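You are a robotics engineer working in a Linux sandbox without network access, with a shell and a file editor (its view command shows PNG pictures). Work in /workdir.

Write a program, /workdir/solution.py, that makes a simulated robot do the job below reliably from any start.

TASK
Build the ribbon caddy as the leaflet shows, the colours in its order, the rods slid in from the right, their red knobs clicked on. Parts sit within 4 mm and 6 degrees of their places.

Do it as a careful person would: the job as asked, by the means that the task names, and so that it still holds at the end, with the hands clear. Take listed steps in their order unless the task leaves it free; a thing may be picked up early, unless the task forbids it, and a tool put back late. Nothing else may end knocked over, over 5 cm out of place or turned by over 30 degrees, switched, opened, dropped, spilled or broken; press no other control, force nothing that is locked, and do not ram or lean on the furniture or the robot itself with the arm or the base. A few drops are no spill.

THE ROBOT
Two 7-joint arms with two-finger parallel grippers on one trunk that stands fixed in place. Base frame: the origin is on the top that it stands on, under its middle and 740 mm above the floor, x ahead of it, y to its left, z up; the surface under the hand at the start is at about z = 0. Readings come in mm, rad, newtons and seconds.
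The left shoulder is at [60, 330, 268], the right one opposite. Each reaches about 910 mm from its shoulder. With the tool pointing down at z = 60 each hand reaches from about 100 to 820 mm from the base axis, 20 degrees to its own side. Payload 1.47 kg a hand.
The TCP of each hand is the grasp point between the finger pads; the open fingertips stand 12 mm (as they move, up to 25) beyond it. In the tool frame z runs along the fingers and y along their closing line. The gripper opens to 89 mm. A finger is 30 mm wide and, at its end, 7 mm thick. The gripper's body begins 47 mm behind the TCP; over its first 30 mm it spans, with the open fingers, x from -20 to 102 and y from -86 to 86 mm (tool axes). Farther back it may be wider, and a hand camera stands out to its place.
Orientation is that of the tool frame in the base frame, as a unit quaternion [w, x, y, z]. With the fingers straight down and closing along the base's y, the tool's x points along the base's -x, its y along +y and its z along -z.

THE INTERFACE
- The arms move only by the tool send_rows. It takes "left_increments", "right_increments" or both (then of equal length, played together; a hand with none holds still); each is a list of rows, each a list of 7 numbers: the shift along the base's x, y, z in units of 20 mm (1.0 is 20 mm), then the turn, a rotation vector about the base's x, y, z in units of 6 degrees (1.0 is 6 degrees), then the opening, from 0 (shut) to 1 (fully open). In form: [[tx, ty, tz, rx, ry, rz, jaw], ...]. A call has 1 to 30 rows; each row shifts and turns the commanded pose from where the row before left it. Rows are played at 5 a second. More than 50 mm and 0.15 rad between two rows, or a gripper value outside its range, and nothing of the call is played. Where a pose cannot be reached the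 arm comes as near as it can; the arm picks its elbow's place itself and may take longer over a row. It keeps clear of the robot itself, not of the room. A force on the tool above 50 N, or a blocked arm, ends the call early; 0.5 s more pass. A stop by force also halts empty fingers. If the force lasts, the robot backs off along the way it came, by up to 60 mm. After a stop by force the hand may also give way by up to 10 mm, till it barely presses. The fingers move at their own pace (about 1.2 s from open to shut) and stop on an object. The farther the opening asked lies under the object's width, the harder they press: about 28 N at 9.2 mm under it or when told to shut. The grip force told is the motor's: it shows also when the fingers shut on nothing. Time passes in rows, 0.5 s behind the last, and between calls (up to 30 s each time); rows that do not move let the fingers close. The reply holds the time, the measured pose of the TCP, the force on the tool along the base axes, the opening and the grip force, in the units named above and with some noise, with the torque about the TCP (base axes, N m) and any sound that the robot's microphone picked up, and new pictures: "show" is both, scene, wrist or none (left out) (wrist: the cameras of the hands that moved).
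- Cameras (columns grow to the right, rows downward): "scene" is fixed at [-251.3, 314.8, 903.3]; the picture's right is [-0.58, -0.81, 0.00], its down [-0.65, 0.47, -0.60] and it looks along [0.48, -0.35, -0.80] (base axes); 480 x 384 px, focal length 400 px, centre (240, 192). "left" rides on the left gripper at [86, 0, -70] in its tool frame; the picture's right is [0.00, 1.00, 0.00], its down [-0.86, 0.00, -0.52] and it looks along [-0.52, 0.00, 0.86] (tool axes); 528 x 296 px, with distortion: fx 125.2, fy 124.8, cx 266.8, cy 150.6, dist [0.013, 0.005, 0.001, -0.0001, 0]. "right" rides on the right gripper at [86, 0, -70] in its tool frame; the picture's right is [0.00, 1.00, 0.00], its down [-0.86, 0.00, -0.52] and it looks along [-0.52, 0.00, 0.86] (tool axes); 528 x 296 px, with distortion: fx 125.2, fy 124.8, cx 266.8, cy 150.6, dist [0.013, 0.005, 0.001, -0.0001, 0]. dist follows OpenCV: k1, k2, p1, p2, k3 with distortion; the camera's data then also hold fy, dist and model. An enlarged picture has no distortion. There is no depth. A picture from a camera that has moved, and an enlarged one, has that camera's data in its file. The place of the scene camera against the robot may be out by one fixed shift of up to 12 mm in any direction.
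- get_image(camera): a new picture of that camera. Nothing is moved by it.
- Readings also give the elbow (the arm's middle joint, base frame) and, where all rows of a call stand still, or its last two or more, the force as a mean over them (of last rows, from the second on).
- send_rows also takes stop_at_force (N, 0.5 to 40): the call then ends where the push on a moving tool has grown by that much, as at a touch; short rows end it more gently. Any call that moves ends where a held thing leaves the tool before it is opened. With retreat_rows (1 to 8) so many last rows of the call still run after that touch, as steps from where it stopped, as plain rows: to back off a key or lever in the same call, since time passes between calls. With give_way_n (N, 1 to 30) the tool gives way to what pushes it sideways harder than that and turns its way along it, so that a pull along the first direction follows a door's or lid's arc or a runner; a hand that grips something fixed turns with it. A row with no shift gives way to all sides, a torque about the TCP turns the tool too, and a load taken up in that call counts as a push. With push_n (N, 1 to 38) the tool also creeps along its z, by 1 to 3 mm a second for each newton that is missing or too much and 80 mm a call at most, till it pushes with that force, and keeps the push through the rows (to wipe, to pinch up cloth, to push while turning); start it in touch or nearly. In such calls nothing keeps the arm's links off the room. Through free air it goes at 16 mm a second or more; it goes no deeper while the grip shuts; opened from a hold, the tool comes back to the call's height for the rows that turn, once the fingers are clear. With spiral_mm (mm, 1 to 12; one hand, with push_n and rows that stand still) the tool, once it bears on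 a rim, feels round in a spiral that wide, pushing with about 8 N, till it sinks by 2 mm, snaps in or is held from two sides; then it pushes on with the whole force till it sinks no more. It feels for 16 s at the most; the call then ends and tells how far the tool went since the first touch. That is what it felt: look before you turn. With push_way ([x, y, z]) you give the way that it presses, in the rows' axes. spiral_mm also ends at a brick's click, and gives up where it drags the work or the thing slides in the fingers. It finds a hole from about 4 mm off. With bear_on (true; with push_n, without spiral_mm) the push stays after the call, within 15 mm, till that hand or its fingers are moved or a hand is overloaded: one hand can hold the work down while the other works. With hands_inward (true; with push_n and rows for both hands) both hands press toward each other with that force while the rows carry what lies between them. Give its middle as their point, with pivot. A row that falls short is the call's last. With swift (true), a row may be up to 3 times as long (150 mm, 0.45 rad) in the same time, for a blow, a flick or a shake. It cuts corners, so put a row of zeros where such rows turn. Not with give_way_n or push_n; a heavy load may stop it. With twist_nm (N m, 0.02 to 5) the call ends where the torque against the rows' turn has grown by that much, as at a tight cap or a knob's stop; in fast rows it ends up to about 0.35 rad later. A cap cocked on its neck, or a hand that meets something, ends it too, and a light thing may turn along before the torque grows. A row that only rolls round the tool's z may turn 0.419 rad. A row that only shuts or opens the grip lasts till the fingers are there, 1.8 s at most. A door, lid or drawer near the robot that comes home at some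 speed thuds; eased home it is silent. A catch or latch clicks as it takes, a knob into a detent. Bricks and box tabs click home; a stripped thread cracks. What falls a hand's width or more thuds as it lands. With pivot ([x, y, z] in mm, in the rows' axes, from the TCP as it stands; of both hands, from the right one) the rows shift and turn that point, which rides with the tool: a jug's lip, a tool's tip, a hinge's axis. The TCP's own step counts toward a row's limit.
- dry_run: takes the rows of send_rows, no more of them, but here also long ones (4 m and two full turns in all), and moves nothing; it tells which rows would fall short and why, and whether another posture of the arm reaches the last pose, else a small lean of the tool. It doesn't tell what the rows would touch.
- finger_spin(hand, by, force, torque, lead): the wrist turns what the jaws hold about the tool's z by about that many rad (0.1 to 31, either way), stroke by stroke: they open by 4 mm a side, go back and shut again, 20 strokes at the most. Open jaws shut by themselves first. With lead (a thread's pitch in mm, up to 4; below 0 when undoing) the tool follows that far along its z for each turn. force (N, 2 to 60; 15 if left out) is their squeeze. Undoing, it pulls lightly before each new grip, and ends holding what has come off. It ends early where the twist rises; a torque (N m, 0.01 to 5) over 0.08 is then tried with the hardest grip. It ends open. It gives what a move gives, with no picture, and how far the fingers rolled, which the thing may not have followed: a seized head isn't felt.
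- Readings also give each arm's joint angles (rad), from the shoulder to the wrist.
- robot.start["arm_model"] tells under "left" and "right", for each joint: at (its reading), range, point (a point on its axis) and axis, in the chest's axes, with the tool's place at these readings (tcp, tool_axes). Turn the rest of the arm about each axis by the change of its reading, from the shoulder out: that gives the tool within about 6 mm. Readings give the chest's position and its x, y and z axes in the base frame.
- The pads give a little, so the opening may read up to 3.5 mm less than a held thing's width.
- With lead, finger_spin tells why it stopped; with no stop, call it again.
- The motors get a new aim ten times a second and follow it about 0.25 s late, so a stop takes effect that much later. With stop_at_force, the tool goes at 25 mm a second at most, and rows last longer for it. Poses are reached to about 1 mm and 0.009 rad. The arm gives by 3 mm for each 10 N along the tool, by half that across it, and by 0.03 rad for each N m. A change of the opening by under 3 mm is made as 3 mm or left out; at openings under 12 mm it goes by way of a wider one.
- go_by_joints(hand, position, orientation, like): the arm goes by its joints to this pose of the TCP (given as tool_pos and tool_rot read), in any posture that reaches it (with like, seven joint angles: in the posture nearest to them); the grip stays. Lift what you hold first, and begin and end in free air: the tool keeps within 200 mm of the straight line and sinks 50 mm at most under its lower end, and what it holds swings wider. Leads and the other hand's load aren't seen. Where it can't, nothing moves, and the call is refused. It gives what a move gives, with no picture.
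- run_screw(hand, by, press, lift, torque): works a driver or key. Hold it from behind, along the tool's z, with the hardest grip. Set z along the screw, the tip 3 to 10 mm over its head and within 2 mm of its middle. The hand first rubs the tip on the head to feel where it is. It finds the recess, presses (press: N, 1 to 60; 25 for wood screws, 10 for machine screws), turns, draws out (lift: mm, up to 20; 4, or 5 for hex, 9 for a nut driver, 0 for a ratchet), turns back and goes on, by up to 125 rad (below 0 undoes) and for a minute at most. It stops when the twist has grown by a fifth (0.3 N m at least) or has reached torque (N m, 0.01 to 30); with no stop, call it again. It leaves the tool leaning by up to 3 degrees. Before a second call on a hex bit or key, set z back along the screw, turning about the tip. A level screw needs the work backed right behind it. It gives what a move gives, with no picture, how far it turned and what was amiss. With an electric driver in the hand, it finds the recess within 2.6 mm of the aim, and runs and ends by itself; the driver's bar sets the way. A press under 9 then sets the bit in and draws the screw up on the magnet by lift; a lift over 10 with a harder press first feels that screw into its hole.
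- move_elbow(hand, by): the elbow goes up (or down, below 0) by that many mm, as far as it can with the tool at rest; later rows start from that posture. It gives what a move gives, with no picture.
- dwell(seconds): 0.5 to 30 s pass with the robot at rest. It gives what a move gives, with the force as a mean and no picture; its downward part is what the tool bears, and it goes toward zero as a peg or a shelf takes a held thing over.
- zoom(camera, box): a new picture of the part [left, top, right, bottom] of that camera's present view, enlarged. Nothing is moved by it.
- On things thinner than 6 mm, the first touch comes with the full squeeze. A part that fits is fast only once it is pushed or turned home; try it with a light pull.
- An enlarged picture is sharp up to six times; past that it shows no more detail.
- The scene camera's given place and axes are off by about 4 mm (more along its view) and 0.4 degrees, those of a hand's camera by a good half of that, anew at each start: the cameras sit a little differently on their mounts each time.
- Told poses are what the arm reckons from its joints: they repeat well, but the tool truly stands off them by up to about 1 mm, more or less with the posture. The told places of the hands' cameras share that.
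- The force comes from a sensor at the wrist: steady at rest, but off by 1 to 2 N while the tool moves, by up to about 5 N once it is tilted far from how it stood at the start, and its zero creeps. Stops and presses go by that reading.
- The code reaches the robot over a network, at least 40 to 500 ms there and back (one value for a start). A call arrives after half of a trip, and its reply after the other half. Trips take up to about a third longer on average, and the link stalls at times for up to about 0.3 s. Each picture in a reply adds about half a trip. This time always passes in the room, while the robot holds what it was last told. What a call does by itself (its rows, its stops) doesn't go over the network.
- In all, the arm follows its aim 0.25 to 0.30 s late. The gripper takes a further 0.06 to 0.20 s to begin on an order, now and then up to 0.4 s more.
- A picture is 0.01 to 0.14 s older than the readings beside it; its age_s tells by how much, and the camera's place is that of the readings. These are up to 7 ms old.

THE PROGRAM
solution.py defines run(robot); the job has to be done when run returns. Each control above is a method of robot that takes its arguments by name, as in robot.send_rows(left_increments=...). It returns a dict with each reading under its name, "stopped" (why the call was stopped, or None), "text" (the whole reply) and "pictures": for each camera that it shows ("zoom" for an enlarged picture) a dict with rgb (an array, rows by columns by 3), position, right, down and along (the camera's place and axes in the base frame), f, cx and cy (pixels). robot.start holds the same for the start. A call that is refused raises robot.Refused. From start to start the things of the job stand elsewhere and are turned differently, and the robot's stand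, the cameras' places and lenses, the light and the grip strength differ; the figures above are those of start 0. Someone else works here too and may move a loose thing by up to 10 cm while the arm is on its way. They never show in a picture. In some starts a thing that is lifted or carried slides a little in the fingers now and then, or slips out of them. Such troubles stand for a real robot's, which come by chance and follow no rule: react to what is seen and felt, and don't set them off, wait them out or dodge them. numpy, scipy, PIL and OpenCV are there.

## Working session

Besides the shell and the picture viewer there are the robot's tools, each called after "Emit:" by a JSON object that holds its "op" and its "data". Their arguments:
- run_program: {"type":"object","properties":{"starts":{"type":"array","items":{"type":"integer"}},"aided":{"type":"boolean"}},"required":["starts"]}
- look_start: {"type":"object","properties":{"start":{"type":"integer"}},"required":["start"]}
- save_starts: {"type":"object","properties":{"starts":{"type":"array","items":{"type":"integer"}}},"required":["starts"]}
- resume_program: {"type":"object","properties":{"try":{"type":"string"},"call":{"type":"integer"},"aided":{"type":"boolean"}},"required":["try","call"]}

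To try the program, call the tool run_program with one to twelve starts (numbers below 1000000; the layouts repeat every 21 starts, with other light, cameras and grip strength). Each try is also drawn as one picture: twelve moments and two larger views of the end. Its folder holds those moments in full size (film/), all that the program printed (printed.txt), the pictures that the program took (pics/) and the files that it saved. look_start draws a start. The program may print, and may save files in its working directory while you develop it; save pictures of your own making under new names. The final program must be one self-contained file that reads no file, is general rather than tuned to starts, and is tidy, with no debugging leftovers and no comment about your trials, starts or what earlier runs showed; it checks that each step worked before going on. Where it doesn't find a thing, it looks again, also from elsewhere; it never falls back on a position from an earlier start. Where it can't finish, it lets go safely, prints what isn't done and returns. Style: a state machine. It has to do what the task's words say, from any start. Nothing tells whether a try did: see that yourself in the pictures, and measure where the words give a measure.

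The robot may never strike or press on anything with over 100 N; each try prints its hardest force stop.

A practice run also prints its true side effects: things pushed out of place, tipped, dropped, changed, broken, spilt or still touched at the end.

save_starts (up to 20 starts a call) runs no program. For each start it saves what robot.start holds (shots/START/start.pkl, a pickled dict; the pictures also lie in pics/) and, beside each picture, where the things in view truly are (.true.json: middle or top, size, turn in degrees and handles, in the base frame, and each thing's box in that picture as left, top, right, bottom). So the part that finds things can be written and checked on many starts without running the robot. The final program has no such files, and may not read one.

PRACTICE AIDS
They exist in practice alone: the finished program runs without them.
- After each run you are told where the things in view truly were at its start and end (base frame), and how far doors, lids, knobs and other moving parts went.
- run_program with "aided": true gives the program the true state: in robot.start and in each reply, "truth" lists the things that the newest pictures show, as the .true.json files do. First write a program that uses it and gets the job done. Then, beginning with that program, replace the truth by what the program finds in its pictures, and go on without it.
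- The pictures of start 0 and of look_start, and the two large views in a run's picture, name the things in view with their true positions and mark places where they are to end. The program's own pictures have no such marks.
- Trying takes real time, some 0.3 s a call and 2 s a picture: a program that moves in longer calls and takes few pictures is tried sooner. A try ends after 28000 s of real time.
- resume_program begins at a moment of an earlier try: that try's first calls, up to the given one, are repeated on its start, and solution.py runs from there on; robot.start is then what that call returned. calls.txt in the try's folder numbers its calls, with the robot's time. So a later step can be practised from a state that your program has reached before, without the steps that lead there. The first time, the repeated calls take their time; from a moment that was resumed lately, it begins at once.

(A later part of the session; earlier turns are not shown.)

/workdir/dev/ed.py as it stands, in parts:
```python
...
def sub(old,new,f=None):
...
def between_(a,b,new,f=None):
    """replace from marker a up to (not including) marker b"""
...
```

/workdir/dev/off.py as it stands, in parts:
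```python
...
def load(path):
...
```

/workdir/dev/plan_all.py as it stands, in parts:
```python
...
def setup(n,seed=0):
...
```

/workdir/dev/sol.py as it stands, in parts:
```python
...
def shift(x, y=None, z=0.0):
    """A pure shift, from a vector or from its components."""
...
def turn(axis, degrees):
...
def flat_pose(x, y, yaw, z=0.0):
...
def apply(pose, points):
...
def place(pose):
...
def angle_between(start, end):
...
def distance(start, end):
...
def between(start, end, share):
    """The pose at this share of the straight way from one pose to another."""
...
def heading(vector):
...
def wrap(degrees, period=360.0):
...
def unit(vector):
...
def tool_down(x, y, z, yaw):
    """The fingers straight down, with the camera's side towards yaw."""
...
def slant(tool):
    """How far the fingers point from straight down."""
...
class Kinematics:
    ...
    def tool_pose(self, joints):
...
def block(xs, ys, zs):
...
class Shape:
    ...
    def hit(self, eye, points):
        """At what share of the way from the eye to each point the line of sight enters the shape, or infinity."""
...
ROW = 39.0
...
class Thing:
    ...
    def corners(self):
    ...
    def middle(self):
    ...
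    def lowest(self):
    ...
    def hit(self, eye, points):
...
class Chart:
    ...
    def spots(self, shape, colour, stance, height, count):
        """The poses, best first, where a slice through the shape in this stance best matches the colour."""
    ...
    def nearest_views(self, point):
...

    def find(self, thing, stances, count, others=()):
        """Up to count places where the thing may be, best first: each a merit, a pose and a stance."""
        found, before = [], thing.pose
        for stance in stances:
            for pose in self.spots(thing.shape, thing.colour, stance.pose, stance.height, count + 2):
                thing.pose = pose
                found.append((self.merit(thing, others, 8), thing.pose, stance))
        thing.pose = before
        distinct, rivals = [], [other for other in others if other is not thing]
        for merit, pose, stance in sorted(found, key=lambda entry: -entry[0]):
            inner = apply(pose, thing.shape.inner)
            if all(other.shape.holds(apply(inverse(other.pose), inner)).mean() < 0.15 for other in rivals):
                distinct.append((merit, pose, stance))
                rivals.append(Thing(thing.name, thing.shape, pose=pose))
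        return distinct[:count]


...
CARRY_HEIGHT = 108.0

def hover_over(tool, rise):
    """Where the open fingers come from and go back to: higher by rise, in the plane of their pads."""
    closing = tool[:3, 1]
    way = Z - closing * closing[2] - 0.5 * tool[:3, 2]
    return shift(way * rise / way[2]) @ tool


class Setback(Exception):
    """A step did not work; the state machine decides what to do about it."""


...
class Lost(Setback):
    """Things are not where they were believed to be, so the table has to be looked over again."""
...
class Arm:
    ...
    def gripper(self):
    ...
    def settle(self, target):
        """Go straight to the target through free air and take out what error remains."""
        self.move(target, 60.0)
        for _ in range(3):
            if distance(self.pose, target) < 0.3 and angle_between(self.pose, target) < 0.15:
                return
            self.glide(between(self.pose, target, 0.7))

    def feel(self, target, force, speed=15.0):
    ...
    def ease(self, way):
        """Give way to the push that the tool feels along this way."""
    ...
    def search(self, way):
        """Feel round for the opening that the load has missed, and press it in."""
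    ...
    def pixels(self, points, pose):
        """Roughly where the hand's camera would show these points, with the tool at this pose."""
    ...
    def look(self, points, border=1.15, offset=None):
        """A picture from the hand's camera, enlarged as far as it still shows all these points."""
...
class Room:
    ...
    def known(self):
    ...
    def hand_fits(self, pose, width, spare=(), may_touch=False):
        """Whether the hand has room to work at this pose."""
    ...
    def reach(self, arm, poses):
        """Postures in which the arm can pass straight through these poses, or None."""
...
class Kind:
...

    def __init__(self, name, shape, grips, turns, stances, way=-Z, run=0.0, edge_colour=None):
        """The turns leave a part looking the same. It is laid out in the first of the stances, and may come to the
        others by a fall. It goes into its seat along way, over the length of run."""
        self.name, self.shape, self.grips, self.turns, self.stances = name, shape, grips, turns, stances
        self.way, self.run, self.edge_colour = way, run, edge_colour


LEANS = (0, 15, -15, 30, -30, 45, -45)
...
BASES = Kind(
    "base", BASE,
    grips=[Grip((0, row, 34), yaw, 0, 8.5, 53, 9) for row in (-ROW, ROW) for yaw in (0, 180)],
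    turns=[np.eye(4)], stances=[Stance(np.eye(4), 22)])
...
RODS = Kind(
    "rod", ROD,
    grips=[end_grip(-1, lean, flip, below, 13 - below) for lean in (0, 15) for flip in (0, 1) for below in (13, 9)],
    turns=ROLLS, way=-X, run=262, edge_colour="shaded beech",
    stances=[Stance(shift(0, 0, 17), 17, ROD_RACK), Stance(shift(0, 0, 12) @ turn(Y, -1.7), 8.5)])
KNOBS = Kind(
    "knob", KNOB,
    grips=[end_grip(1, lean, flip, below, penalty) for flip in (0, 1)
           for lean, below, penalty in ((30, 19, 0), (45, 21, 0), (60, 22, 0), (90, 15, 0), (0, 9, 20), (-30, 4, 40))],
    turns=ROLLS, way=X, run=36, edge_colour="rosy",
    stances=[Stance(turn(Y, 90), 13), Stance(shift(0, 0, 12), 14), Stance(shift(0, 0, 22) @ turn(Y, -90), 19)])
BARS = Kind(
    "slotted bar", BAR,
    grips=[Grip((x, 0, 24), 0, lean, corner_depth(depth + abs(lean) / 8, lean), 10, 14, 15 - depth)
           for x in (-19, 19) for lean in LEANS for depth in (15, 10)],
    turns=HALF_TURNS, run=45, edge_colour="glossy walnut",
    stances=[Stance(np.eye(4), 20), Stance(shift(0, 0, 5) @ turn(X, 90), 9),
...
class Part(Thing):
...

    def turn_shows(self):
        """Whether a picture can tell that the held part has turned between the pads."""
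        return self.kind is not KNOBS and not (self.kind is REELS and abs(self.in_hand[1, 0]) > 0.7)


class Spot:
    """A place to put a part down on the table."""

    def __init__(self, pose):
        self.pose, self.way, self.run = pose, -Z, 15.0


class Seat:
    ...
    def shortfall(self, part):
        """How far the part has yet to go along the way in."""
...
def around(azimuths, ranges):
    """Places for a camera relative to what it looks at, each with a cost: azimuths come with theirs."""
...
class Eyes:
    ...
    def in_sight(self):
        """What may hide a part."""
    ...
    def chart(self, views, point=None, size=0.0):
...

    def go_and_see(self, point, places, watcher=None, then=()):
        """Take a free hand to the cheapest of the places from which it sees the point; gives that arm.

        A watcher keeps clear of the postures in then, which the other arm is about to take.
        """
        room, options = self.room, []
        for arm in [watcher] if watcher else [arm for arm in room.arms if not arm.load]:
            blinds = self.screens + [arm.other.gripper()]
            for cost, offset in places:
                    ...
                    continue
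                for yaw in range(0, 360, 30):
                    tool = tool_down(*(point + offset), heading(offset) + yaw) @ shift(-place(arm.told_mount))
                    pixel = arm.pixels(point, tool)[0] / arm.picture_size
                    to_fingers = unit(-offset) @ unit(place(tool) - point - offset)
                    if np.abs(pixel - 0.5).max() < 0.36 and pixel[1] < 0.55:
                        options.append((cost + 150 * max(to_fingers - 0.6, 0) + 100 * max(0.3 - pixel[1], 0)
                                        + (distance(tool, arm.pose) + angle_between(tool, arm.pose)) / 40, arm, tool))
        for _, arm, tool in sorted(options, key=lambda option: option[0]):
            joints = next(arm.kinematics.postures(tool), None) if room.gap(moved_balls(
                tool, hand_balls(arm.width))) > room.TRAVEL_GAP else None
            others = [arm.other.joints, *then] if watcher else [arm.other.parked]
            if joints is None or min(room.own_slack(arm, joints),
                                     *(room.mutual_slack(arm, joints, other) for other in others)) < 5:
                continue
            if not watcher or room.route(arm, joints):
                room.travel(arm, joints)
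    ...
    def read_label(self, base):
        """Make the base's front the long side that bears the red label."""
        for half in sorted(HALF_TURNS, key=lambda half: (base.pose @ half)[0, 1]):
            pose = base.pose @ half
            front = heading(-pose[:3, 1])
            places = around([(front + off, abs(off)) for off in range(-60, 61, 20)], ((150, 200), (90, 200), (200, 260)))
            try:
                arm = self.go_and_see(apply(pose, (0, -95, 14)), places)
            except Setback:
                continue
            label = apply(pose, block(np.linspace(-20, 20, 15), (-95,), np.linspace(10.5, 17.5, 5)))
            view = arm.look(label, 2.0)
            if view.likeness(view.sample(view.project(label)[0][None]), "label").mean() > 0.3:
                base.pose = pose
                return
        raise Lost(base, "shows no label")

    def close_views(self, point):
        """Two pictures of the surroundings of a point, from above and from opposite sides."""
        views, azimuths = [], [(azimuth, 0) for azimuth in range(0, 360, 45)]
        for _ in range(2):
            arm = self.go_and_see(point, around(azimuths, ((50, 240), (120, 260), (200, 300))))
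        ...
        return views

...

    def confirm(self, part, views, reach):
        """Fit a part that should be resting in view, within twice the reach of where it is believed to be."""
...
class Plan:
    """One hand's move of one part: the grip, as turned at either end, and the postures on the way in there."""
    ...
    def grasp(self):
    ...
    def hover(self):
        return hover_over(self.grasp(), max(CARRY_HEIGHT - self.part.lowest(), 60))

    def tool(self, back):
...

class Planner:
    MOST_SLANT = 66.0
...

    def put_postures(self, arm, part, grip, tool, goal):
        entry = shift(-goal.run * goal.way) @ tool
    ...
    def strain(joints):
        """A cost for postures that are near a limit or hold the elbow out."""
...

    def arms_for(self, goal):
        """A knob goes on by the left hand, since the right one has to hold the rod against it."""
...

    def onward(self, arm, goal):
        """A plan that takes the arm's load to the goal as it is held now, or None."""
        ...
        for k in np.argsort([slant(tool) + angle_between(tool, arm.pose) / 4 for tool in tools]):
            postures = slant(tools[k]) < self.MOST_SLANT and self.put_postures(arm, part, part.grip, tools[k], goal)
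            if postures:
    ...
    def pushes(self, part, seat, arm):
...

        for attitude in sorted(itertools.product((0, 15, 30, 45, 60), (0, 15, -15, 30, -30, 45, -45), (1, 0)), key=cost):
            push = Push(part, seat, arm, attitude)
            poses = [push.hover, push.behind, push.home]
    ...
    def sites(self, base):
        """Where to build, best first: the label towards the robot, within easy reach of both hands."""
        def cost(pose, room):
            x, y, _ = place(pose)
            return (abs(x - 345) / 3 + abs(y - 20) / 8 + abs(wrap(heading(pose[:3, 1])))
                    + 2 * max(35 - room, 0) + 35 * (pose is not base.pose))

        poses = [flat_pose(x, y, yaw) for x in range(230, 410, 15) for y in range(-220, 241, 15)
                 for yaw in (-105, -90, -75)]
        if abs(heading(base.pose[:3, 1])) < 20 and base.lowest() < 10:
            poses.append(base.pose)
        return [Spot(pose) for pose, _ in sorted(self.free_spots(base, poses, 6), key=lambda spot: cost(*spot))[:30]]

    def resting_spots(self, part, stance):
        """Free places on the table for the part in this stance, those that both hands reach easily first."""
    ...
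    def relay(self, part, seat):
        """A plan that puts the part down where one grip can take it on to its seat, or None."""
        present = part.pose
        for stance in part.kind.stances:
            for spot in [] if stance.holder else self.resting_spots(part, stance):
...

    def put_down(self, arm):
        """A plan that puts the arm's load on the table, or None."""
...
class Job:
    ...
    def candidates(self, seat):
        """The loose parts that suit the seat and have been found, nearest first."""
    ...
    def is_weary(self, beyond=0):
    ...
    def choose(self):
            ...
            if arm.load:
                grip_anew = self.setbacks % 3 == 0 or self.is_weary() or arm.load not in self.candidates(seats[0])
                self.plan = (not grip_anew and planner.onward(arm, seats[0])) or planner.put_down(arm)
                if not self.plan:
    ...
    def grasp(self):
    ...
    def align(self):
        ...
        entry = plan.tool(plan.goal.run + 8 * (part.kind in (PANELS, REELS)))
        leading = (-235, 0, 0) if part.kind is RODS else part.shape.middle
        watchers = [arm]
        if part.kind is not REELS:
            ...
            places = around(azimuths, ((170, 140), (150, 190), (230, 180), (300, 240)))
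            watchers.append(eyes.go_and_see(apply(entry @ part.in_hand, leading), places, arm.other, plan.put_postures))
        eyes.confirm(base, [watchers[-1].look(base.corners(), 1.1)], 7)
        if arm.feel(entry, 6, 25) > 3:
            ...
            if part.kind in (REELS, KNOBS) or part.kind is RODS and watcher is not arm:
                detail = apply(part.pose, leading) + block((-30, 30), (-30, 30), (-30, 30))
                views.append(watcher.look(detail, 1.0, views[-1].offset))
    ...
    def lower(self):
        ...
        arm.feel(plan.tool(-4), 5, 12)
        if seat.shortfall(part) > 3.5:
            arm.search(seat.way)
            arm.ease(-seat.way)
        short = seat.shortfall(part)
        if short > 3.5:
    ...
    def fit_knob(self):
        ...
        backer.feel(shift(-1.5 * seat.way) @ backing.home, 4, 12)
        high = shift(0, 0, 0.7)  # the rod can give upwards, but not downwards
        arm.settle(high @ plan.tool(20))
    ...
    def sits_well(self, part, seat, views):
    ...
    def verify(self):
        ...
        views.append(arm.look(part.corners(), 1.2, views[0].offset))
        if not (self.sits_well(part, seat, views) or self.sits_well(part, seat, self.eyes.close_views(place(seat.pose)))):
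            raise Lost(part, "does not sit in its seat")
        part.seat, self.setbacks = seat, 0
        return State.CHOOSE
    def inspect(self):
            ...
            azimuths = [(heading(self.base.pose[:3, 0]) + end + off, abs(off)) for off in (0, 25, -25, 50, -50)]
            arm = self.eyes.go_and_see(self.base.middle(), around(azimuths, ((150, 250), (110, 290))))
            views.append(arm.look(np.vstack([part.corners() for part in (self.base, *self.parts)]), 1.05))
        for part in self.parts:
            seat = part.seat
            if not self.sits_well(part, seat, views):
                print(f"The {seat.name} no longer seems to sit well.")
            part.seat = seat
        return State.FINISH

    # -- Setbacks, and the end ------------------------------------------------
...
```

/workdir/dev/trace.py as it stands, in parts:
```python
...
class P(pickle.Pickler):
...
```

```bash
cd /workdir && cat dev/ed.py dev/ld.py dev/plan_all.py dev/replay.py && cat dev/trace.py && ls runs/029_start0 | head -30 && ls runs/029_*/s*.pkl | wc -l && cat build.py
```

```text
import glob
def sub(old,new,f=None):
    fs=[g for g in ([f] if f else glob.glob('/workdir/src/*.py')) if old in open(g).read()]
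    assert len(fs)==1 and open(fs[0]).read().count(old)==1,('NOT UNIQUE/FOUND',fs,old[:80])
    s=open(fs[0]).read();open(fs[0],'w').write(s.replace(old,new))
def between_(a,b,new,f=None):
    """replace from marker a up to (not including) marker b"""
    fs=[g for g in ([f] if f else glob.glob('/workdir/src/*.py')) if a in open(g).read()]
    assert len(fs)==1 and open(fs[0]).read().count(a)==1,('NOT UNIQUE/FOUND',fs,a)
    s=open(fs[0]).read();i=s.index(a);j=s.index(b,i+1) if b else len(s);open(fs[0],'w').write(s[:i]+new+s[j:])
import sys,os,runpy,pickle,glob
os.makedirs('/tmp/ld',exist_ok=True);_c=os.getcwd();os.chdir('/tmp/ld')
exec(open('/workdir/dev/sol.py').read());exec(open('/workdir/dev/trace.py').read());os.chdir(_c);LOG=sys.stdout
def ld(f): return restore(f,None)[0]
"""planning only: python3 dev/plan_all.py 1,2"""
import sys,time
src=open('/workdir/dev/fake.py').read().split("if __name__")[0];exec(src)
np.set_printoptions(precision=2,suppress=True,linewidth=200)
def setup(n,seed=0):
    f=Fake(n,seed);j=Job(f);j.base.pose=f.base.pose;P=f.parts[1:]
    for p in j.parts:
        q=next(q for q in P if (q.kind,q.colour)==(p.kind,p.colour));P.remove(q);p.pose=q.pose
        if p.holder.shape: p.holder.pose=p.pose
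    j.room.furniture=[Thing('leaflet',LEAFLET,pose=shift(525,f.yc,0))]
    for a in j.room.arms: a.joints=a.parked;a.pose=a.kinematics.tool_pose(a.parked);a.width=30
    return j
def show(p):
    return '%s%d/%.0f/%.0f'%(p.arm.side[0],p.part.kind.grips.index(p.grip),slant(p.grasp()),slant(p.goal.pose@p.last_turn@p.grip.pose))
def go(n):
    t0=time.time();j=setup(n);pl=j.planner;out=[]
    for spot in pl.sites(j.base,*([j.parts,j.seats] if pl.sites.__code__.co_argcount>2 else [])):
        if spot.pose is j.base.pose: out.append('stay');break
        p=pl.plan(j.base,spot)
        if p: out.append(show(p));j.base.pose=spot.pose;break
    else: out.append('NO SITE')
    out.append('%s %.0f (%.0fs)'%(place(j.base.pose)[:2].round(),heading(j.base.pose[:3,0]),time.time()-t0))
    for seat in j.seats:
        parts=j.candidates(seat);t1=time.time()
        p=next(filter(None,(m(q,seat) for m in (pl.plan,pl.relay) for q in parts)),None);s=''
        if p and p.goal is not seat: s=show(p)+'>';p.part.pose=p.goal.pose;p=pl.plan(p.part,seat)
        part=p.part if p else parts[0];s+=show(p) if p else 'FAIL(%s)'%seat.name
        if seat.kind is RODS:
            part.pose=shift(-85*seat.way)@seat.pose;u=next((u for a in j.room.arms[::-1] for u in pl.pushes(part,seat,a)),None)
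            s+='+%s'%(u.choice[2][:2],) if u else '+NOPUSH'
        if seat.kind is KNOBS:
            if p and not pl.backing(j.rod_of(seat),p,p.put_postures[1:]): s+='+NOBACK'
            part.pose=shift(-4*seat.way)@seat.pose
            if not any(pl.backing(j.rod_of(seat),u,u.postures) for u in pl.pushes(part,seat,j.room.left)): s+='+NOCLICK'
        part.seat=seat;out.append(s.replace(' ','')+('(%.0fs)'%(time.time()-t1) if time.time()-t1>5 else ''))
    print(n,' '.join(out),'%.0fs'%(time.time()-t0),flush=True)
if __name__=='__main__':
    for n in sys.argv[1].split(','): go(int(n))
"""re-run ALIGN fits of a run offline"""
import sys
exec(open('/workdir/dev/ld.py').read())
_s=open('/workdir/dev/vw.py').read();exec('import types\n'+_s[_s.index('def vw'):])
def dbg(*a): return 0
def log(*a): pass
R=sys.argv[1];txt=open(R+'/log.txt').read()
for m in re.finditer(r'\[(\d+) \d+s\] ALIGN\n(.*?)(?=\n\[)',txt,re.S):
    c=re.search(r'confirm base.* d (\d+)',m[2]);d=re.search(r'measure.* d (\[.*\])',m[2])
    if not d: continue
    j=ld('%s/s%04d_ALIGN.pkl'%(R,int(m[1])));p=j.plan.part;a=j.plan.arm
    if len(sys.argv)>2 and not re.search(sys.argv[2],p.name): continue
    V=[vw('%s/d%03d.pkl'%(R,k)) for k in eval(d[1])];old=mk(V[0][1]);V=[v for v,_ in V]
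    for v,w in zip(V,V[1:]):
        if distance(v.camera,w.camera)<3: w.offset=v.offset
    t0=time.process_time()
    try: j.eyes.confirm(j.base,[vw('%s/d%03d.pkl'%(R,int(c[1])))[0]],7)
    except Lost as e: print(e)
    a.pose=V[0].grippers[0].pose;p.pose=bel=a.pose@p.in_hand
    j.eyes.follow_slide(a,V);ok=j.eyes.measure(p,j.base,slide_doubt(p,4.),V)
    print(m[1],p.name,a.side,ok,['%.2f'%x for x in LAST['fit'].values()],'base',tw(j.base.pose)[[0,1,2,5]],'old',tw(old[0].pose)[[0,1,2,5]],'rel change',place(inverse(j.base.pose)@p.pose)-place(inverse(old[0].pose)@old[1].pose),'slide %.1f %.1f'%(distance(bel,p.pose),angle_between(bel,p.pose)),'%.1fs'%(time.process_time()-t0),flush=True)
import pickle,time,os,sys,traceback,io
np.set_printoptions(precision=2,suppress=True,linewidth=200)
CFG=eval(open('/workdir/dev/cfg.txt').read())
LOG=open('log.txt','w',buffering=1);N=[0];CALLS=[0];LAST={}
def log(*a): print(*a,file=LOG)
def tw(T): return np.r_[T[:3,3],np.degrees(rotvec_between(np.eye(4),T))]
def dbg(view,things,others,name):
    k=2;im=cv2.resize(view.rgb[...,::-1],None,fx=k,fy=k,interpolation=cv2.INTER_CUBIC)
    for t in things:
        P,px,n,sc=view.outline(t,[o for o in others if o is not t])
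        if not len(P): continue
        out=view.edges(px,n,np.maximum(2/sc,2),t.edge_colour)
        for p,o,s in zip(px,out,sc):
            c=(255,0,255) if np.isnan(o) else (0,255,0) if abs(o*s)<0.3+0.5*s else (0,0,255)
            cv2.circle(im,tuple(np.round(((p+.5)*k-.5)*16).astype(int)),18,c,-1,cv2.LINE_AA,4)
    N[0]+=1;cv2.imwrite('d%03d.jpg'%N[0],im)
    pickle.dump(dict(tint=view.arm.table_tint,grippers=[(a.width,g.pose) for a,g in zip((view.arm,view.arm.other),view.grippers)],rgb=view.rgb,camera=view.camera,f=view.focal,c=view.centre,things=[(t.name,t.colour,t.pose) for t in things]),open('d%03d.pkl'%N[0],'wb'))
    return N[0]
class Spy:
    def __init__(s,r): s.r=r;s.start=r.start;s.Refused=r.Refused
    def __getattr__(s,n):
        def f(**k):
            try: r=getattr(s.r,n)(**k)
            except s.Refused as e:
                log("   REFUSED",n,e,k.get("like") and np.array(k["like"]));raise
            CALLS[0]+=1
            if r.get('truth'): LAST['truth']=r['truth']
            if 'time_s' in r: LAST['t']=r['time_s']
            odd=[l for l in r['text'].split('\n') if l and not l.startswith(('time_s','left_','right_','chest','left joints','right joints','every row','stopped in row'))] if n!='zoom' else []
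            st=r['stopped'] if r['stopped'] and 'as much as was asked' not in r['stopped'] else ''
            if odd or st: log('   TEXT',CALLS[0],n,st,odd)
            return r
        return f
def wrapm(cls,name,after):
    old=getattr(cls,name)
    def f(self,*a,**k):
        g=after(self,*a,**k);next(g)
        try: r=old(self,*a,**k)
        except Exception as e:
            try: g.send(e)
            except StopIteration: pass
            raise
        try: g.send(r)
        except StopIteration: pass
        return r
    setattr(cls,name,f)
def t_feel(a,target,force,*x,**k):
    r=yield
    log('   feel',a.side,force,'N short',r if isinstance(r,Exception) else round(r,1),'off',tw(inverse(target)@a.pose),'F',a.force,'w',a.width)
wrapm(Arm,'feel',t_feel)
_fit=fit
def fit(doubts,views,*a,**k):
    r=_fit(doubts,views,*a,**k);LAST['fit']=r;return r
def t_confirm(e,part,views,*x,**k):
    view=views[0];old=part.pose;r=yield
    log('   confirm',part.name,'%.2f fill %.2f'%(LAST['fit'].get(part,-1),fill(part,[view],e.in_sight())),tw(inverse(old)@part.pose),'d',dbg(view,[part],e.in_sight(),''))
wrapm(Eyes,'confirm',t_confirm)
def t_measure(e,part,base,doubt,views,*x,**k):
    op,ob=part.pose,base.pose;r=yield
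    r=LAST['fit']
    log('   measure base %.2f'%r.get(base,-1),tw(inverse(ob)@base.pose),'part %.2f fill %.2f'%(r.get(part,-1),fill(part,views,e.in_sight())),tw(inverse(op)@part.pose),'rel',place(inverse(base.pose)@part.pose),'d',[dbg(v,[base,part],e.in_sight(),'') for v in views])
wrapm(Eyes,'measure',t_measure)
def t_cfind(c,t,st,*x,**k):
    shape,colour=t.shape,t.name;r=yield
    if not isinstance(r,Exception): log('   find',colour,len(c.views),' | '.join('%.2f %s s%d'%(m,apply(p,shape.middle).round(),t.kind.stances.index(q)) for m,p,q in r))
wrapm(Chart,'find',t_cfind)
def t_slide(e,arm,views):
    old=arm.load.pose;t0=time.process_time();r=yield
    if time.process_time()-t0>1.5: log('   slide search cpu %.0f'%(time.process_time()-t0),tw(inverse(old)@arm.load.pose))
wrapm(Eyes,'follow_slide',t_slide)
G=globals()
class P(pickle.Pickler):
    def persistent_id(s,o):
        if isinstance(o,Spy): return 'robot'
        if isinstance(o,(Kind,Shape)) or (isinstance(o,type) and G.get(o.__name__) is o and o is not Rotation):
            for k,v in G.items():
                if v is o: return k
        if isinstance(o,Grip):
            for k,v in G.items():
                if isinstance(v,Kind) and o in v.grips: return '%s.grips[%d]'%(k,v.grips.index(o))
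        if isinstance(o,State): return 'State.'+o.name
def restore(f,robot):
    class U(pickle.Unpickler):
        def persistent_load(s,p): return robot if p=='robot' else eval(p,G)
    return U(open(f,'rb')).load()
def run(robot):
    robot=Spy(robot)
    if robot.start['time_s']>1:
        job,state,CALLS[0]=restore(CFG['resume'],robot)
        for a in job.room.arms: a._read(robot.start)
        CALLS[0]=CFG.get('call',CALLS[0])
    else:
        job,state=Job(robot),State.SURVEY
        if CFG.get('seats'): job.seats=[job.seats[i] for i in CFG['seats']]
    if 'hook' in G: hook(job,robot)
    while state is not State.DONE:
        if state.name in CFG.get('dump',('CHOOSE','FIND_PARTS','RECOVER','CLICK_KNOB','PUSH_ROD','ALIGN')):
            v=job.eyes.views
            if state.name not in('FIND_PARTS','RECOVER'): job.eyes.views=[]
            try: P(open('s%04d_%s.pkl'%(CALLS[0],state.name),'wb')).dump((job,state,CALLS[0]))
            except Exception as e: log('nodump',e)
            job.eyes.views=v
        if state.name==CFG.get('stop'): break
        t0=time.process_time();log('[%d %.0fs] %s'%(CALLS[0],LAST.get('t',0),state.name));sb=job.setback
        new=job.step(state)
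        if job.setback is not sb: log('  !!',state.name,job.setback)
        if time.process_time()-t0>5: log('   cpu %.0f'%(time.process_time()-t0))
        p=job.plan
        if new is State.APPROACH:
            log('  PLAN',p.part.name,p.part.middle().round(),'->',getattr(p.goal,'name','spot'),place(p.goal.pose).round(),p.arm.side,'grip',p.part.kind.grips.index(p.grip),'slant %.0f/%.0f'%(slant(p.grasp()),slant(p.goal.pose@p.last_turn@p.grip.pose)),p.pick_postures[-1],p.put_postures[-1])
        if state is State.VERIFY and p and LAST.get('truth') and p.part.pose is not None:
            t=min(LAST['truth'],key=lambda t:np.linalg.norm(t['centre']-p.part.middle()));log('   truth',t['name'],t['centre']-p.part.middle(),t['yaw'],t['tilt'])
        if state is State.FIND_PARTS and not os.path.exists('layout.pkl'): pickle.dump(((job.eyes.low[1]+job.eyes.high[1])/2,[(t.kind.name,t.colour,t.pose) for t in [job.base]+job.parts]),open('layout.pkl','wb'))
        state=new
    log('END',CALLS[0],LAST.get('t'),'missing',[s.name for s in job.open_seats()])

_li=Lost.__init__
Lost.__init__=lambda s,p,*h: _li(s,p,*h) if h else Setback.__init__(s,p)
calls.txt
d001.jpg
d001.pkl
d002.jpg
d002.pkl
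d003.jpg
d003.pkl
d004.jpg
d004.pkl
d005.jpg
d005.pkl
d006.jpg
d006.pkl
d007.jpg
d007.pkl
d008.jpg
d008.pkl
d009.jpg
d009.pkl
d010.jpg
d010.pkl
d011.jpg
d011.pkl
d012.jpg
d012.pkl
d013.jpg
d013.pkl
d014.jpg
d014.pkl
d015.jpg
248
import glob,sys
s=''.join(open(f).read() for f in sorted(glob.glob('/workdir/src/*.py')))
open('/workdir/dev/sol.py','w').write(s)
if len(sys.argv)>1:
    if sys.argv[1]!='final': s+='\n\n'+'\n\n'.join(open(f).read() for f in sys.argv[1:])
    open('/workdir/solution.py','w').write(s.rstrip()+'\n')
```

```bash
cd /workdir && cp -r src /tmp/src_bak3 && cat > /tmp/e1.py <<'EOF'
exec(open('/workdir/dev/ed.py').read())
# 1 turn of held parts
between_('    def turn_shows(self):','class Spot','''    def turn_shows(self):
        """Whether the part is long enough for a picture to tell that it has turned between the pads."""
        return self.shape.radius > 50


''')
sub('high = shift(0, 0, 0.7)','high = shift(0, 0, 0.4)')
# 2 looking
between_('    def go_and_see(','        for _, arm, tool in sorted(options','''    def go_and_see(self, points, places, watcher=None, then=()):
        """Take a free hand to the cheapest of the places from which it sees the points; gives that arm.

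        A watcher keeps clear of the postures in then, which the other arm is about to take.
        """
        room, point, options = self.room, np.mean(points, axis=0), []
        for arm in [watcher] if watcher else [arm for arm in room.arms if not arm.load]:
            blinds = self.screens + [arm.other.gripper()]
            for cost, offset in places:
                if any(blind.hit(point + offset, np.array(points)).min() < 0.85 for blind in blinds):
                    continue
                for yaw in range(0, 360, 30):
                    tool = tool_down(*(point + offset), heading(offset) + yaw) @ shift(-place(arm.told_mount))
                    middle, *ends = arm.pixels([point, *points], tool) / arm.picture_size - 0.5
                    to_fingers = unit(-offset) @ unit(place(tool) - point - offset)
                    if np.abs(middle).max() < 0.36 and middle[1] < 0.05 and np.abs(ends).max() < 0.44:
                        options.append((cost + 150 * max(to_fingers - 0.6, 0) + 100 * max(-0.2 - middle[1], 0)
                                        + (distance(tool, arm.pose) + angle_between(tool, arm.pose)) / 40, arm, tool))
''')
sub('self.go_and_see(apply(pose, (0, -95, 14)), places)','self.go_and_see(apply(pose, [(0, -95, 14)]), places)')
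sub('''            places = around([(front + off, abs(off)) for off in range(-60, 61, 20)], ((150, 200), (90, 200), (200, 260)))
''','''            azimuths = [(front + off, abs(off)) for off in range(-60, 61, 20)]
            places = around(azimuths, ((150, 200), (90, 200), (200, 260)))
''')
between_('    def close_views(','    def confirm(','''    def close_views(self, point, size):
        """Two pictures of what lies within this size of a point, from above and from opposite sides."""
        views, azimuths = [], [(azimuth, 0) for azimuth in range(0, 360, 45)]
        for _ in range(2):
            arm = self.go_and_see([point], around(azimuths, ((50, 240), (120, 260), (200, 300))))
            views.append(arm.look([point + apply(turn(Z, angle), size * X) for angle in range(0, 360, 30)], 1.0))
            seen_from = heading(place(views[0].camera) - point)
            azimuths = [(seen_from + 180 + off, abs(off) / 4) for off in range(-120, 121, 30)]
        return views

    def is_still_there(self, part, chart):
        """Whether the survey shows the part where it is believed to be."""
        if part.seat:
            surface = [view.surface(part, self.in_sight()) for view in chart.nearest_views(part.middle())]
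            return sum(map(len, surface)) < 30 or np.concatenate(surface).mean() > self.DOUBTFUL
        enough = self.LIKELY if part.kind is BASES else self.SURE
        return part.pose is not None and chart.merit(part, self.in_sight(), 5) >= enough

    def find(self, part, chart):
        """Find the part in the survey, looking more closely at doubtful places; tells whether it was found."""
        stances, size = part.kind.stances, part.shape.radius + 70
        for tried in [stances] if part.grip else [stances[:1], stances[1:]]:
            for merit, pose, stance in chart.find(part, tried, 2, self.in_sight()):
                if self.DOUBTFUL < merit and (merit < self.SURE or len(tried) > 1):
                    point = apply(pose, part.shape.middle)
                    closer = self.chart(self.close_views(point, size), point, size)
                    merit, pose, stance = max(closer.find(part, stances, 1, self.in_sight(), [(pose, stance)]),
                                              default=(0, None, None))
                if merit >= self.LIKELY:
                    part.pose = pose
                    if stance.holder and not part.grip:
                        part.holder.pose = pose
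                    return True
        return False

''')
between_('    def find(self, thing, stances, count','        thing.pose = before','''    def find(self, thing, stances, count, others, hints=()):
        """Up to count places where the thing may be, best first: each a merit, a pose and a stance."""
        found, before = [], thing.pose
        for pose, stance in [*hints, *((pose, stance) for stance in stances for pose in self.spots(
                thing.shape, thing.colour, stance.pose, stance.height, count + 2))]:
            thing.pose = pose
            found.append((self.merit(thing, others, 8), thing.pose, stance))
''')
sub('''        leading = (-235, 0, 0) if part.kind is RODS else part.shape.middle
''','')
sub('''            watchers.append(eyes.go_and_see(apply(entry @ part.in_hand, leading), places, arm.other, plan.put_postures))
''','''            leading = apply(entry @ part.in_hand, part.kind.leading)
            watchers.append(eyes.go_and_see(leading, places, arm.other, plan.put_postures))
''')
sub('detail = apply(part.pose, leading) + block','detail = apply(part.pose, part.kind.leading) + block')
between_('    def __init__(self, name, shape, grips, turns, stances, way','LEANS = ','''    def __init__(self, name, shape, grips, turns, stances, way=-Z, run=0.0, leading=None, edge_colour=None):
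        """The turns leave a part looking the same. It is laid out in the first of the stances, and may come to the
        others by a fall. It goes into its seat along way, over the length of run, with the leading points first."""
        self.name, self.shape, self.grips, self.turns, self.stances = name, shape, grips, turns, stances
        self.way, self.run, self.leading, self.edge_colour = way, run, leading or [shape.middle], edge_colour


''')
sub('run=262, edge_colour','run=262, leading=[(-235, 0, 0)], edge_colour')
sub('run=45, edge_colour','run=45, leading=[(-128, 0, 12), (128, 0, 12)], edge_colour')
sub('''        if not (self.sits_well(part, seat, views) or self.sits_well(part, seat, self.eyes.close_views(place(seat.pose)))):
            raise Lost(part, "does not sit in its seat")
''','''        if not self.sits_well(part, seat, views):
            views = self.eyes.close_views(apply(seat.pose, part.shape.middle), 180)
            if not self.sits_well(part, seat, views):
                raise Lost(part, "does not sit in its seat")
''')
sub('''            arm = self.eyes.go_and_see(self.base.middle(), around(azimuths, ((150, 250), (110, 290))))
''','''            arm = self.eyes.go_and_see(self.base.corners(), around(azimuths, ((150, 250), (110, 290))))
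''')
# 3 lowering
sub('''        if seat.shortfall(part) > 3.5:
            arm.search(seat.way)
            arm.ease(-seat.way)
''','''        for _ in range(3):
            if seat.shortfall(part) > 3.5:
                arm.search(seat.way)
                arm.ease(-seat.way)
''')
sub('''                grip_anew = self.setbacks % 3 == 0 or self.is_weary() or arm.load not in self.candidates(seats[0])
''','''                grip_anew = (self.setbacks % (2 if arm.load.kind is KNOBS else 3) == 0 or self.is_weary()
                             or arm.load not in self.candidates(seats[0]))
''')
# 4 planner
sub('''        return hover_over(self.grasp(), max(CARRY_HEIGHT - self.part.lowest(), 60))
''','''        high, low = (place(self.arm.kinematics.tool_pose(self.pick_postures[k])) for k in (0, -1))
        return shift(high - low) @ self.grasp()
''')
between_('class Planner:','    def put_postures','''class Holds:
    """The ways in which these arms may hold a part at one pose. Each is tried out once, when it is first asked for."""

    MOST_SLANT = 66.0

    def __init__(self, part, pose, arms, try_out):
        self.pose, self.arms, self.try_out, self.tried = pose, arms, try_out, {}
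        self.tools = {grip: {k: pose @ one @ grip.pose for k, one in enumerate(part.kind.turns)
                             if slant(pose @ one @ grip.pose) < self.MOST_SLANT} for grip in part.kind.grips}

    def costs(self, arm, grip):
        """For each turn of the part, how awkward the grip is; those known to fail are left out."""
        stretch = abs(np.linalg.norm((place(self.pose) - arm.kinematics.shoulder)[:2]) - 380) / 20
        return [(stretch + slant(tool), k) for k, tool in self.tools[grip].items()
                if self.tried.get((arm, grip, k), True)]

    def postures(self, arm, grip, k):
        if (arm, grip, k) not in self.tried:
            self.tried[arm, grip, k] = self.try_out(arm, grip, self.tools[grip][k])
        return self.tried[arm, grip, k]

    def exist(self):
        return any(self.postures(arm, grip, k) for grip, tools in self.tools.items() for arm in self.arms
                   for k in tools)


class Planner:
    def __init__(self, room):
        self.room = room
        self.failed = collections.Counter()

    def pick_postures(self, part, arm, grip, tool):
        for backwards in (0.5, 2.0) if slant(tool) > 20 else (0.5,):
            hover = hover_over(tool, max(CARRY_HEIGHT - part.lowest(), 60), backwards)
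            poses = [between(hover, tool, share) for share in (0, 0.5, 0.8, 1)]
            fits = all(self.room.hand_fits(pose, grip.opening, [part]) for pose in poses[::-1])
            postures = fits and self.room.reach(arm, poses)
            if postures:
                return postures
        return None

''')
sub('def put_postures(self, arm, part, grip, tool, goal):','def put_postures(self, part, goal, arm, grip, tool):')
between_('    def arms_for(','    def onward(','''    def picks(self, part):
        return Holds(part, part.pose, self.room.arms, functools.partial(self.pick_postures, part))

    def puts(self, part, goal):
        """A knob goes on by the left hand, since the right one has to hold the rod against it."""
        arms = [self.room.left] if isinstance(goal, Seat) and goal.kind is KNOBS else self.room.arms
        return Holds(part, goal.pose, arms, functools.partial(self.put_postures, part, goal))

    def plan(self, part, goal, picks=None, puts=None):
        """The easiest plan that takes the part to the goal in one grip, or None."""
        picks, puts = picks or self.picks(part), puts or self.puts(part, goal)
        options = [(first_cost + 1.2 * last_cost + 25 * self.failed[part, arm, grip, first], arm, grip, first, last)
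                   for grip in part.kind.grips for arm in puts.arms
                   for (first_cost, first), (last_cost, last) in itertools.product(picks.costs(arm, grip),
                                                                                   puts.costs(arm, grip))]
        best, least = None, np.inf
        for cost, arm, grip, first, last in sorted(options, key=lambda option: option[0]):
            if cost < least and puts.postures(arm, grip, last) and picks.postures(arm, grip, first):
                postures = picks.postures(arm, grip, first), puts.postures(arm, grip, last)
                start, end = postures[0][-1], postures[1][-1]
                cost += self.strain(start) + self.strain(end) + 2 * abs(start[6] - end[6])
                if cost < least:
                    best, least = Plan(part, goal, arm, grip, (first, last), postures), cost
        return best

''')
sub('slant(tools[k]) < self.MOST_SLANT and self.put_postures(arm, part, part.grip, tools[k], goal)','slant(tools[k]) < Holds.MOST_SLANT and self.put_postures(part, goal, arm, part.grip, tools[k])')
sub('''        for attitude in sorted(itertools.product((0, 15, 30, 45, 60), (0, 15, -15, 30, -30, 45, -45), (1, 0)), key=cost):
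''','''        for attitude in sorted(itertools.product((0, 15, 30, 45, 60), LEANS, (1, 0)), key=cost):
''')
between_('        def cost(pose, room):','        if abs(heading(base.pose','''        def cost(pose, room):
            x, y, _ = place(pose)
            rod_line = apply(pose, np.linspace((-180, -ROW, 0), (400, -ROW, 0), 30))
            elbow_room = min(np.linalg.norm((rod_line - arm.kinematics.shoulder)[:, :2], axis=1).min()
                             for arm in self.room.arms)
            return (abs(x - 345) / 3 + abs(y - 20) / 8 + abs(wrap(heading(pose[:3, 1]))) + 2 * max(35 - room, 0)
                    + 0.1 * max(170 - elbow_room, 0) ** 2 + 35 * (pose is not base.pose))

        poses = [flat_pose(x, y, yaw) for x in range(230, 410, 15) for y in range(-220, 241, 15)
                 for yaw in (-105, -90, -75, -62)]
''')
between_('        present = part.pose\n','    def put_down','''        present, picks, puts = part.pose, self.picks(part), self.puts(part, seat)
        for stance in part.kind.stances if puts.exist() and picks.exist() else ():
            for spot in [] if stance.holder else self.resting_spots(part, stance):
                part.pose = spot.pose
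                onward = self.plan(part, seat, puts=puts)
                part.pose = present
                plan = onward and self.plan(part, spot, picks=picks)
                if plan:
                    return plan
        return None

''')
between_('def hover_over(','class Setback','''def hover_over(tool, rise, backwards=0.5):
    """Where the open fingers come from and go back to: higher by rise, in the plane of their pads."""
    closing = tool[:3, 1]
    way = Z - closing * closing[2] - backwards * tool[:3, 2]
    return shift(way * rise / way[2]) @ tool


''')
EOF
python3 /tmp/e1.py && python3 build.py && (python3 dev/plan_all.py 1,8,11,7,4,5,6,0,2,3 > /tmp/pa1.txt 2>&1 &) ; (python3 dev/plan_all.py 9,16,19,17,18,10,12,13,14,15 > /tmp/pa2.txt 2>&1 &) ; sleep 500; cat /tmp/pa1.txt /tmp/pa2.txt
```

```text
1 r3/0/0 [305.  20.] -90 (7s) r1/15/15 r2/15/15 l9/0/0 l9/0/0 r3/33/30(11s) l9/0/0 r0/15/0 l9/0/0 l1/15/15 l9/0/0 l9/30/0 l9/0/0 r2/0/0+(0,0) r2/0/15+(0,0) l7/45/45 l6/60/33 l15/0/0 l15/0/0 38s
8 l3/0/0 [260.  95.] -90 (5s) r0/0/0 l0/0/0 l9/0/0 l9/0/0 l0/0/0 l9/0/0 r9/15/0 l9/0/0 l0/0/0 l9/0/0 l9/0/0 l0/0/0 r3/0/0+(0,0) r0/0/15+(0,0) l7/45/45 l2/30/64 l1/0/0 l15/0/0 18s
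11 r1/0/0 [230.  20.] -90 (8s) l0/0/0 l2/15/15 r9/15/0 l9/0/0 l9/15/0 l9/0/0 r0/0/0 l9/0/0 l9/15/0 l9/0/0 l9/15/0 l9/0/0 r0/0/15+(0,0) r5/15/33+(15,0) l7/45/47 l6/60/33 l15/0/0 l3/15/15 29s
7 r2/0/0 [ 290. -115.] -90 (7s) r2/15/15 r2/15/15 r0/0/0 r9/0/0 l0/15/0 r9/0/0 r0/0/0 l9/0/0 r9/15/0 l9/0/0 r5/47/45(12s) r9/0/0 r1/0/0+(0,0) r1/0/15+(15,0) l7/45/45 r3/0/0>l7/45/45(14s) l15/0/0 l15/0/0 44s
4 r2/0/0 [ 260. -145.] -90 (6s) r2/15/15 r2/15/15 r9/0/0 l9/0/0 r0/15/0 r9/0/0 r9/0/0 l9/0/0 r9/0/0 l9/0/0 l9/0/0 r9/0/15 r3/0/0+(0,0) r3/0/15+(0,0) r3/0/0>l6/60/30(10s) r9/0/0>l2/30/60(12s) r1/0/0 l15/0/0 35s
5 l3/0/0 [290.  50.] -90 (7s) l0/0/0 r2/15/15 l0/0/0 l0/0/0 l9/0/0 l0/0/0 l9/0/0 l9/0/0 l0/0/0 l0/0/0 l9/15/0 l0/0/0 r0/0/0+(0,0) r0/0/15+(0,0) l2/30/61 l7/45/47 l19/15/15 l15/0/0 24s
6 l2/0/0 [260. -25.] -90 (7s) l0/0/0 l0/0/0 r0/15/0 l0/0/0 r0/15/0 l9/0/0 r9/0/0 l0/0/0 r0/15/0 l0/0/0 r0/15/0 l9/0/0 r3/0/0+(0,0) r2/0/15+(15,0) l7/45/45 r3/0/0>l2/30/61(12s) l15/0/0 FAIL(frontbar) 35s
0 r2/0/0 [ 305. -130.] -90 (8s) r0/0/0 r2/15/15 r9/0/0 r9/0/0 r9/15/0 r9/0/0 r9/15/0 l0/0/0 r0/0/0 r0/0/0 l9/0/0 l0/0/0 r1/0/0+(0,0) r0/0/15+(15,0) r3/0/0>l2/30/61(13s) r2/30/30>l2/30/61(18s) r15/0/0 l15/0/0 46s
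2 l3/0/0 [260. 170.] -90 (8s) l2/15/15 r0/0/0 l9/15/0 l9/0/0 l9/15/0 l0/0/0 l0/0/0 l9/0/15 l9/15/15 l9/0/0 l9/0/0 l9/0/0 r2/0/0+(0,0) r0/0/15+(0,0) l7/45/45 l7/45/47(11s) l1/0/0 l17/15/15 35s
3 r1/0/0 [245. 125.] -90 (7s) l2/15/15 l0/0/0 l9/15/0 l9/0/0 l0/15/0 l0/0/0 r9/15/0 l9/0/15 l9/15/0 r9/0/0 l9/0/0 l9/0/0 r3/0/0+(0,0) r1/0/15+(0,0) l7/45/45 l6/60/33 l15/0/0 l15/0/0 26s
9 r3/0/0 [ 275. -115.] -90 (8s) l0/0/0 r0/0/0 r9/0/0 l9/0/0 r0/15/0 l9/0/0 r9/0/0 l9/0/0 r0/0/0 l9/0/0 l9/15/0 l9/0/0 r1/0/0+(0,0) r1/0/15+(15,0) r9/0/0>l7/45/45(42s) FAIL(frontknob)(33s) l15/0/0 l1/0/0 91s
16 l0/0/0 [290.  95.] -105 (6s) l0/0/0 l0/0/0 l0/15/0 l9/0/0 l0/0/0 l0/0/0 l9/15/0 l9/0/0 l9/0/0 l9/0/0 l9/0/0 l0/0/0 r2/0/15+(0,0) FAIL(frontrod)+(0,0)(19s) l7/45/45 l6/60/30 l15/0/0 l15/0/0 33s
19 r1/0/0 [ 335. -115.] -90 (6s) r2/15/15 r2/15/15 r9/0/0 l9/0/0 l9/15/0 l9/0/0 r9/0/0 l0/0/0 r9/15/0 l9/0/0 r4/30/30(11s) l0/0/0 r0/0/0+(0,0) r1/0/0+(0,0) l7/45/45 r9/0/0>l2/30/61(21s) r15/0/0 l15/0/0 49s
17 stay [ 286. -133.] -94 (8s) r0/0/0 r0/0/0 r9/0/0 r9/0/0 l9/0/0 l9/0/0 r0/0/0 l9/0/0 r0/15/0 l9/0/0 l1/15/15 l9/0/0 r3/0/0+(0,0) r3/0/15+(15,0) r3/0/0>l6/60/30(8s) r3/0/0>l6/60/30(8s) r1/0/0 l1/0/0 34s
18 l3/0/0 [275. 140.] -90 (6s) r0/0/0 l0/0/0 l1/21/15 l9/0/0 l9/15/0 l9/0/0 l9/30/0 l9/0/15 l0/0/0 l9/0/0 l9/15/0 l0/0/0 r3/0/0+(0,0) r0/0/15+(0,0) l7/45/45 l7/45/47 l15/0/0 l15/0/0 27s
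10 l3/0/0 [275.  65.] -90 (7s) r0/0/0 r0/0/0 l0/0/0 l0/0/0 l0/0/0 l0/0/0 l9/0/0 l9/0/0 l9/30/0 l0/0/0 l9/15/0 l0/0/0 r1/0/0+(0,0) r0/0/15+(0,0) l7/45/45 l7/45/47(7s) l1/0/0 l15/0/0 25s
12 r1/0/0 [290. -10.] -90 (7s) l0/0/0 l0/0/0 r0/15/0 l0/0/0 l9/0/0 l9/0/0 r0/15/0 l9/0/0 r0/15/0 l0/0/0 l9/15/0 l9/0/0 r2/0/0+(0,0) r2/0/15+(15,0) l7/45/45 r3/0/0>l2/30/60(12s) l15/0/0 l15/0/0 34s
13 r1/0/0 [ 290. -115.] -90 (8s) r2/15/15 r2/15/15 r9/0/0 r0/0/0 l9/0/0 r0/0/0 r9/0/0 l9/0/0 r9/15/0 l9/0/0 l9/30/0(5s) l9/15/0 r3/0/0+(0,0) r3/0/15+(15,0) r3/0/0>l6/60/30(18s) r3/0/0>l6/60/30(9s) r15/0/0 l15/0/0 49s
14 r3/0/0 [365. -40.] -75 (9s) l0/0/0 r1/15/15 r9/15/0 l9/0/0 l0/0/0 r0/0/0 r9/0/0 l9/0/0 l9/0/0 r0/0/0 l0/0/0 r0/0/0 r3/0/0+(0,0) r3/0/0+(0,0) l7/45/45 r3/0/0>l2/30/61(11s) l15/0/0 l15/0/0 30s
15 l0/0/0 [350.  65.] -90 (6s) l2/15/15 r2/15/15 l1/15/15 l9/0/0 l0/0/0 l9/0/0 l9/0/0 l9/0/0 r0/15/0 l0/0/0 l9/0/0 l9/0/0 r1/0/0+(0,0) r0/0/0+(0,0) l2/30/61 r3/0/0>l6/60/30(13s) l1/0/0 l15/0/0 31s
```

```bash
cd /workdir && cat > /tmp/why.py <<'EOF'
import sys
exec(open('/workdir/dev/plan_all.py').read().split("if __name__=='__main__':\n    for n")[0])
def top(j,f,extra=()):
    k=0.9;im=np.full((int(760*k),int(1500*k),3),255,np.uint8)
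    px=lambda P:np.c_[(750-P[:,1])*k,(680-P[:,0])*k].astype(np.int32)
    for t in j.room.known():
        for b in t.shape.boxes:
            cv2.polylines(im,[cv2.convexHull(px(apply(t.pose,block(*zip(*b)))))],True,(0,0,255) if getattr(t,'kind',None) is KNOBS else (150,150,150) if t.name=='holder' else (0,0,0),1)
    for a in j.room.arms: cv2.circle(im,tuple(px(a.kinematics.shoulder[None])[0].tolist()),int(54*k),(255,0,0),2)
    cv2.circle(im,tuple(px(np.zeros((1,3)))[0].tolist()),int(56*k),(255,0,0),2)
    cv2.imwrite(f,im)
for n,site in ((6,(260,-25,-90)),(9,(275,-115,-90)),(16,(290,95,-105))):
    j=setup(n);j.base.pose=flat_pose(*site);top(j,'/tmp/top%d.png'%n)
    print(n,[a.kinematics.shoulder for a in j.room.arms],[(p.name,p.middle().round(),round(heading(p.pose[:3,0]))) for p in j.parts if p.kind in (KNOBS,BARS,RODS)])
EOF
python3 /tmp/why.py && python3 mont.py /tmp/m.png 1 0.75 /tmp/top6.png /tmp/top9.png /tmp/top16.png
```

```text
6 [array([ 60., 330., 268.]), array([  60., -330.,  268.])] [('rod', array([ 470., -247.,   18.]), -89), ('rod', array([ 414., -249.,   19.]), -88), ('knob', array([ 305., -506.,   11.]), 83), ('knob', array([ 233., -425.,   11.]), -165), ('slotted bar', array([373., -11.,  12.]), -90), ('slotted bar', array([280., 441.,  11.]), 170)]
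9 [array([ 60., 330., 268.]), array([  60., -330.,  268.])] [('rod', array([ 479., -393.,   17.]), -89), ('rod', array([ 422., -394.,   17.]), -89), ('knob', array([ 329., -587.,   11.]), 40), ('knob', array([ 118., -412.,   11.]), -174), ('slotted bar', array([466., 265.,  12.]), -87), ('slotted bar', array([420., 160.,  13.]), -90)]
16 [array([ 60., 330., 268.]), array([  60., -330.,  268.])] [('rod', array([ 409., -133.,   17.]), -81), ('rod', array([ 464., -124.,   17.]), -81), ('knob', array([ 304., -290.,   11.]), 0), ('knob', array([ 360., -387.,   11.]), 0), ('slotted bar', array([161., 422.,  12.]), -88), ('slotted bar', array([507., 528.,  12.]), -164)]
```

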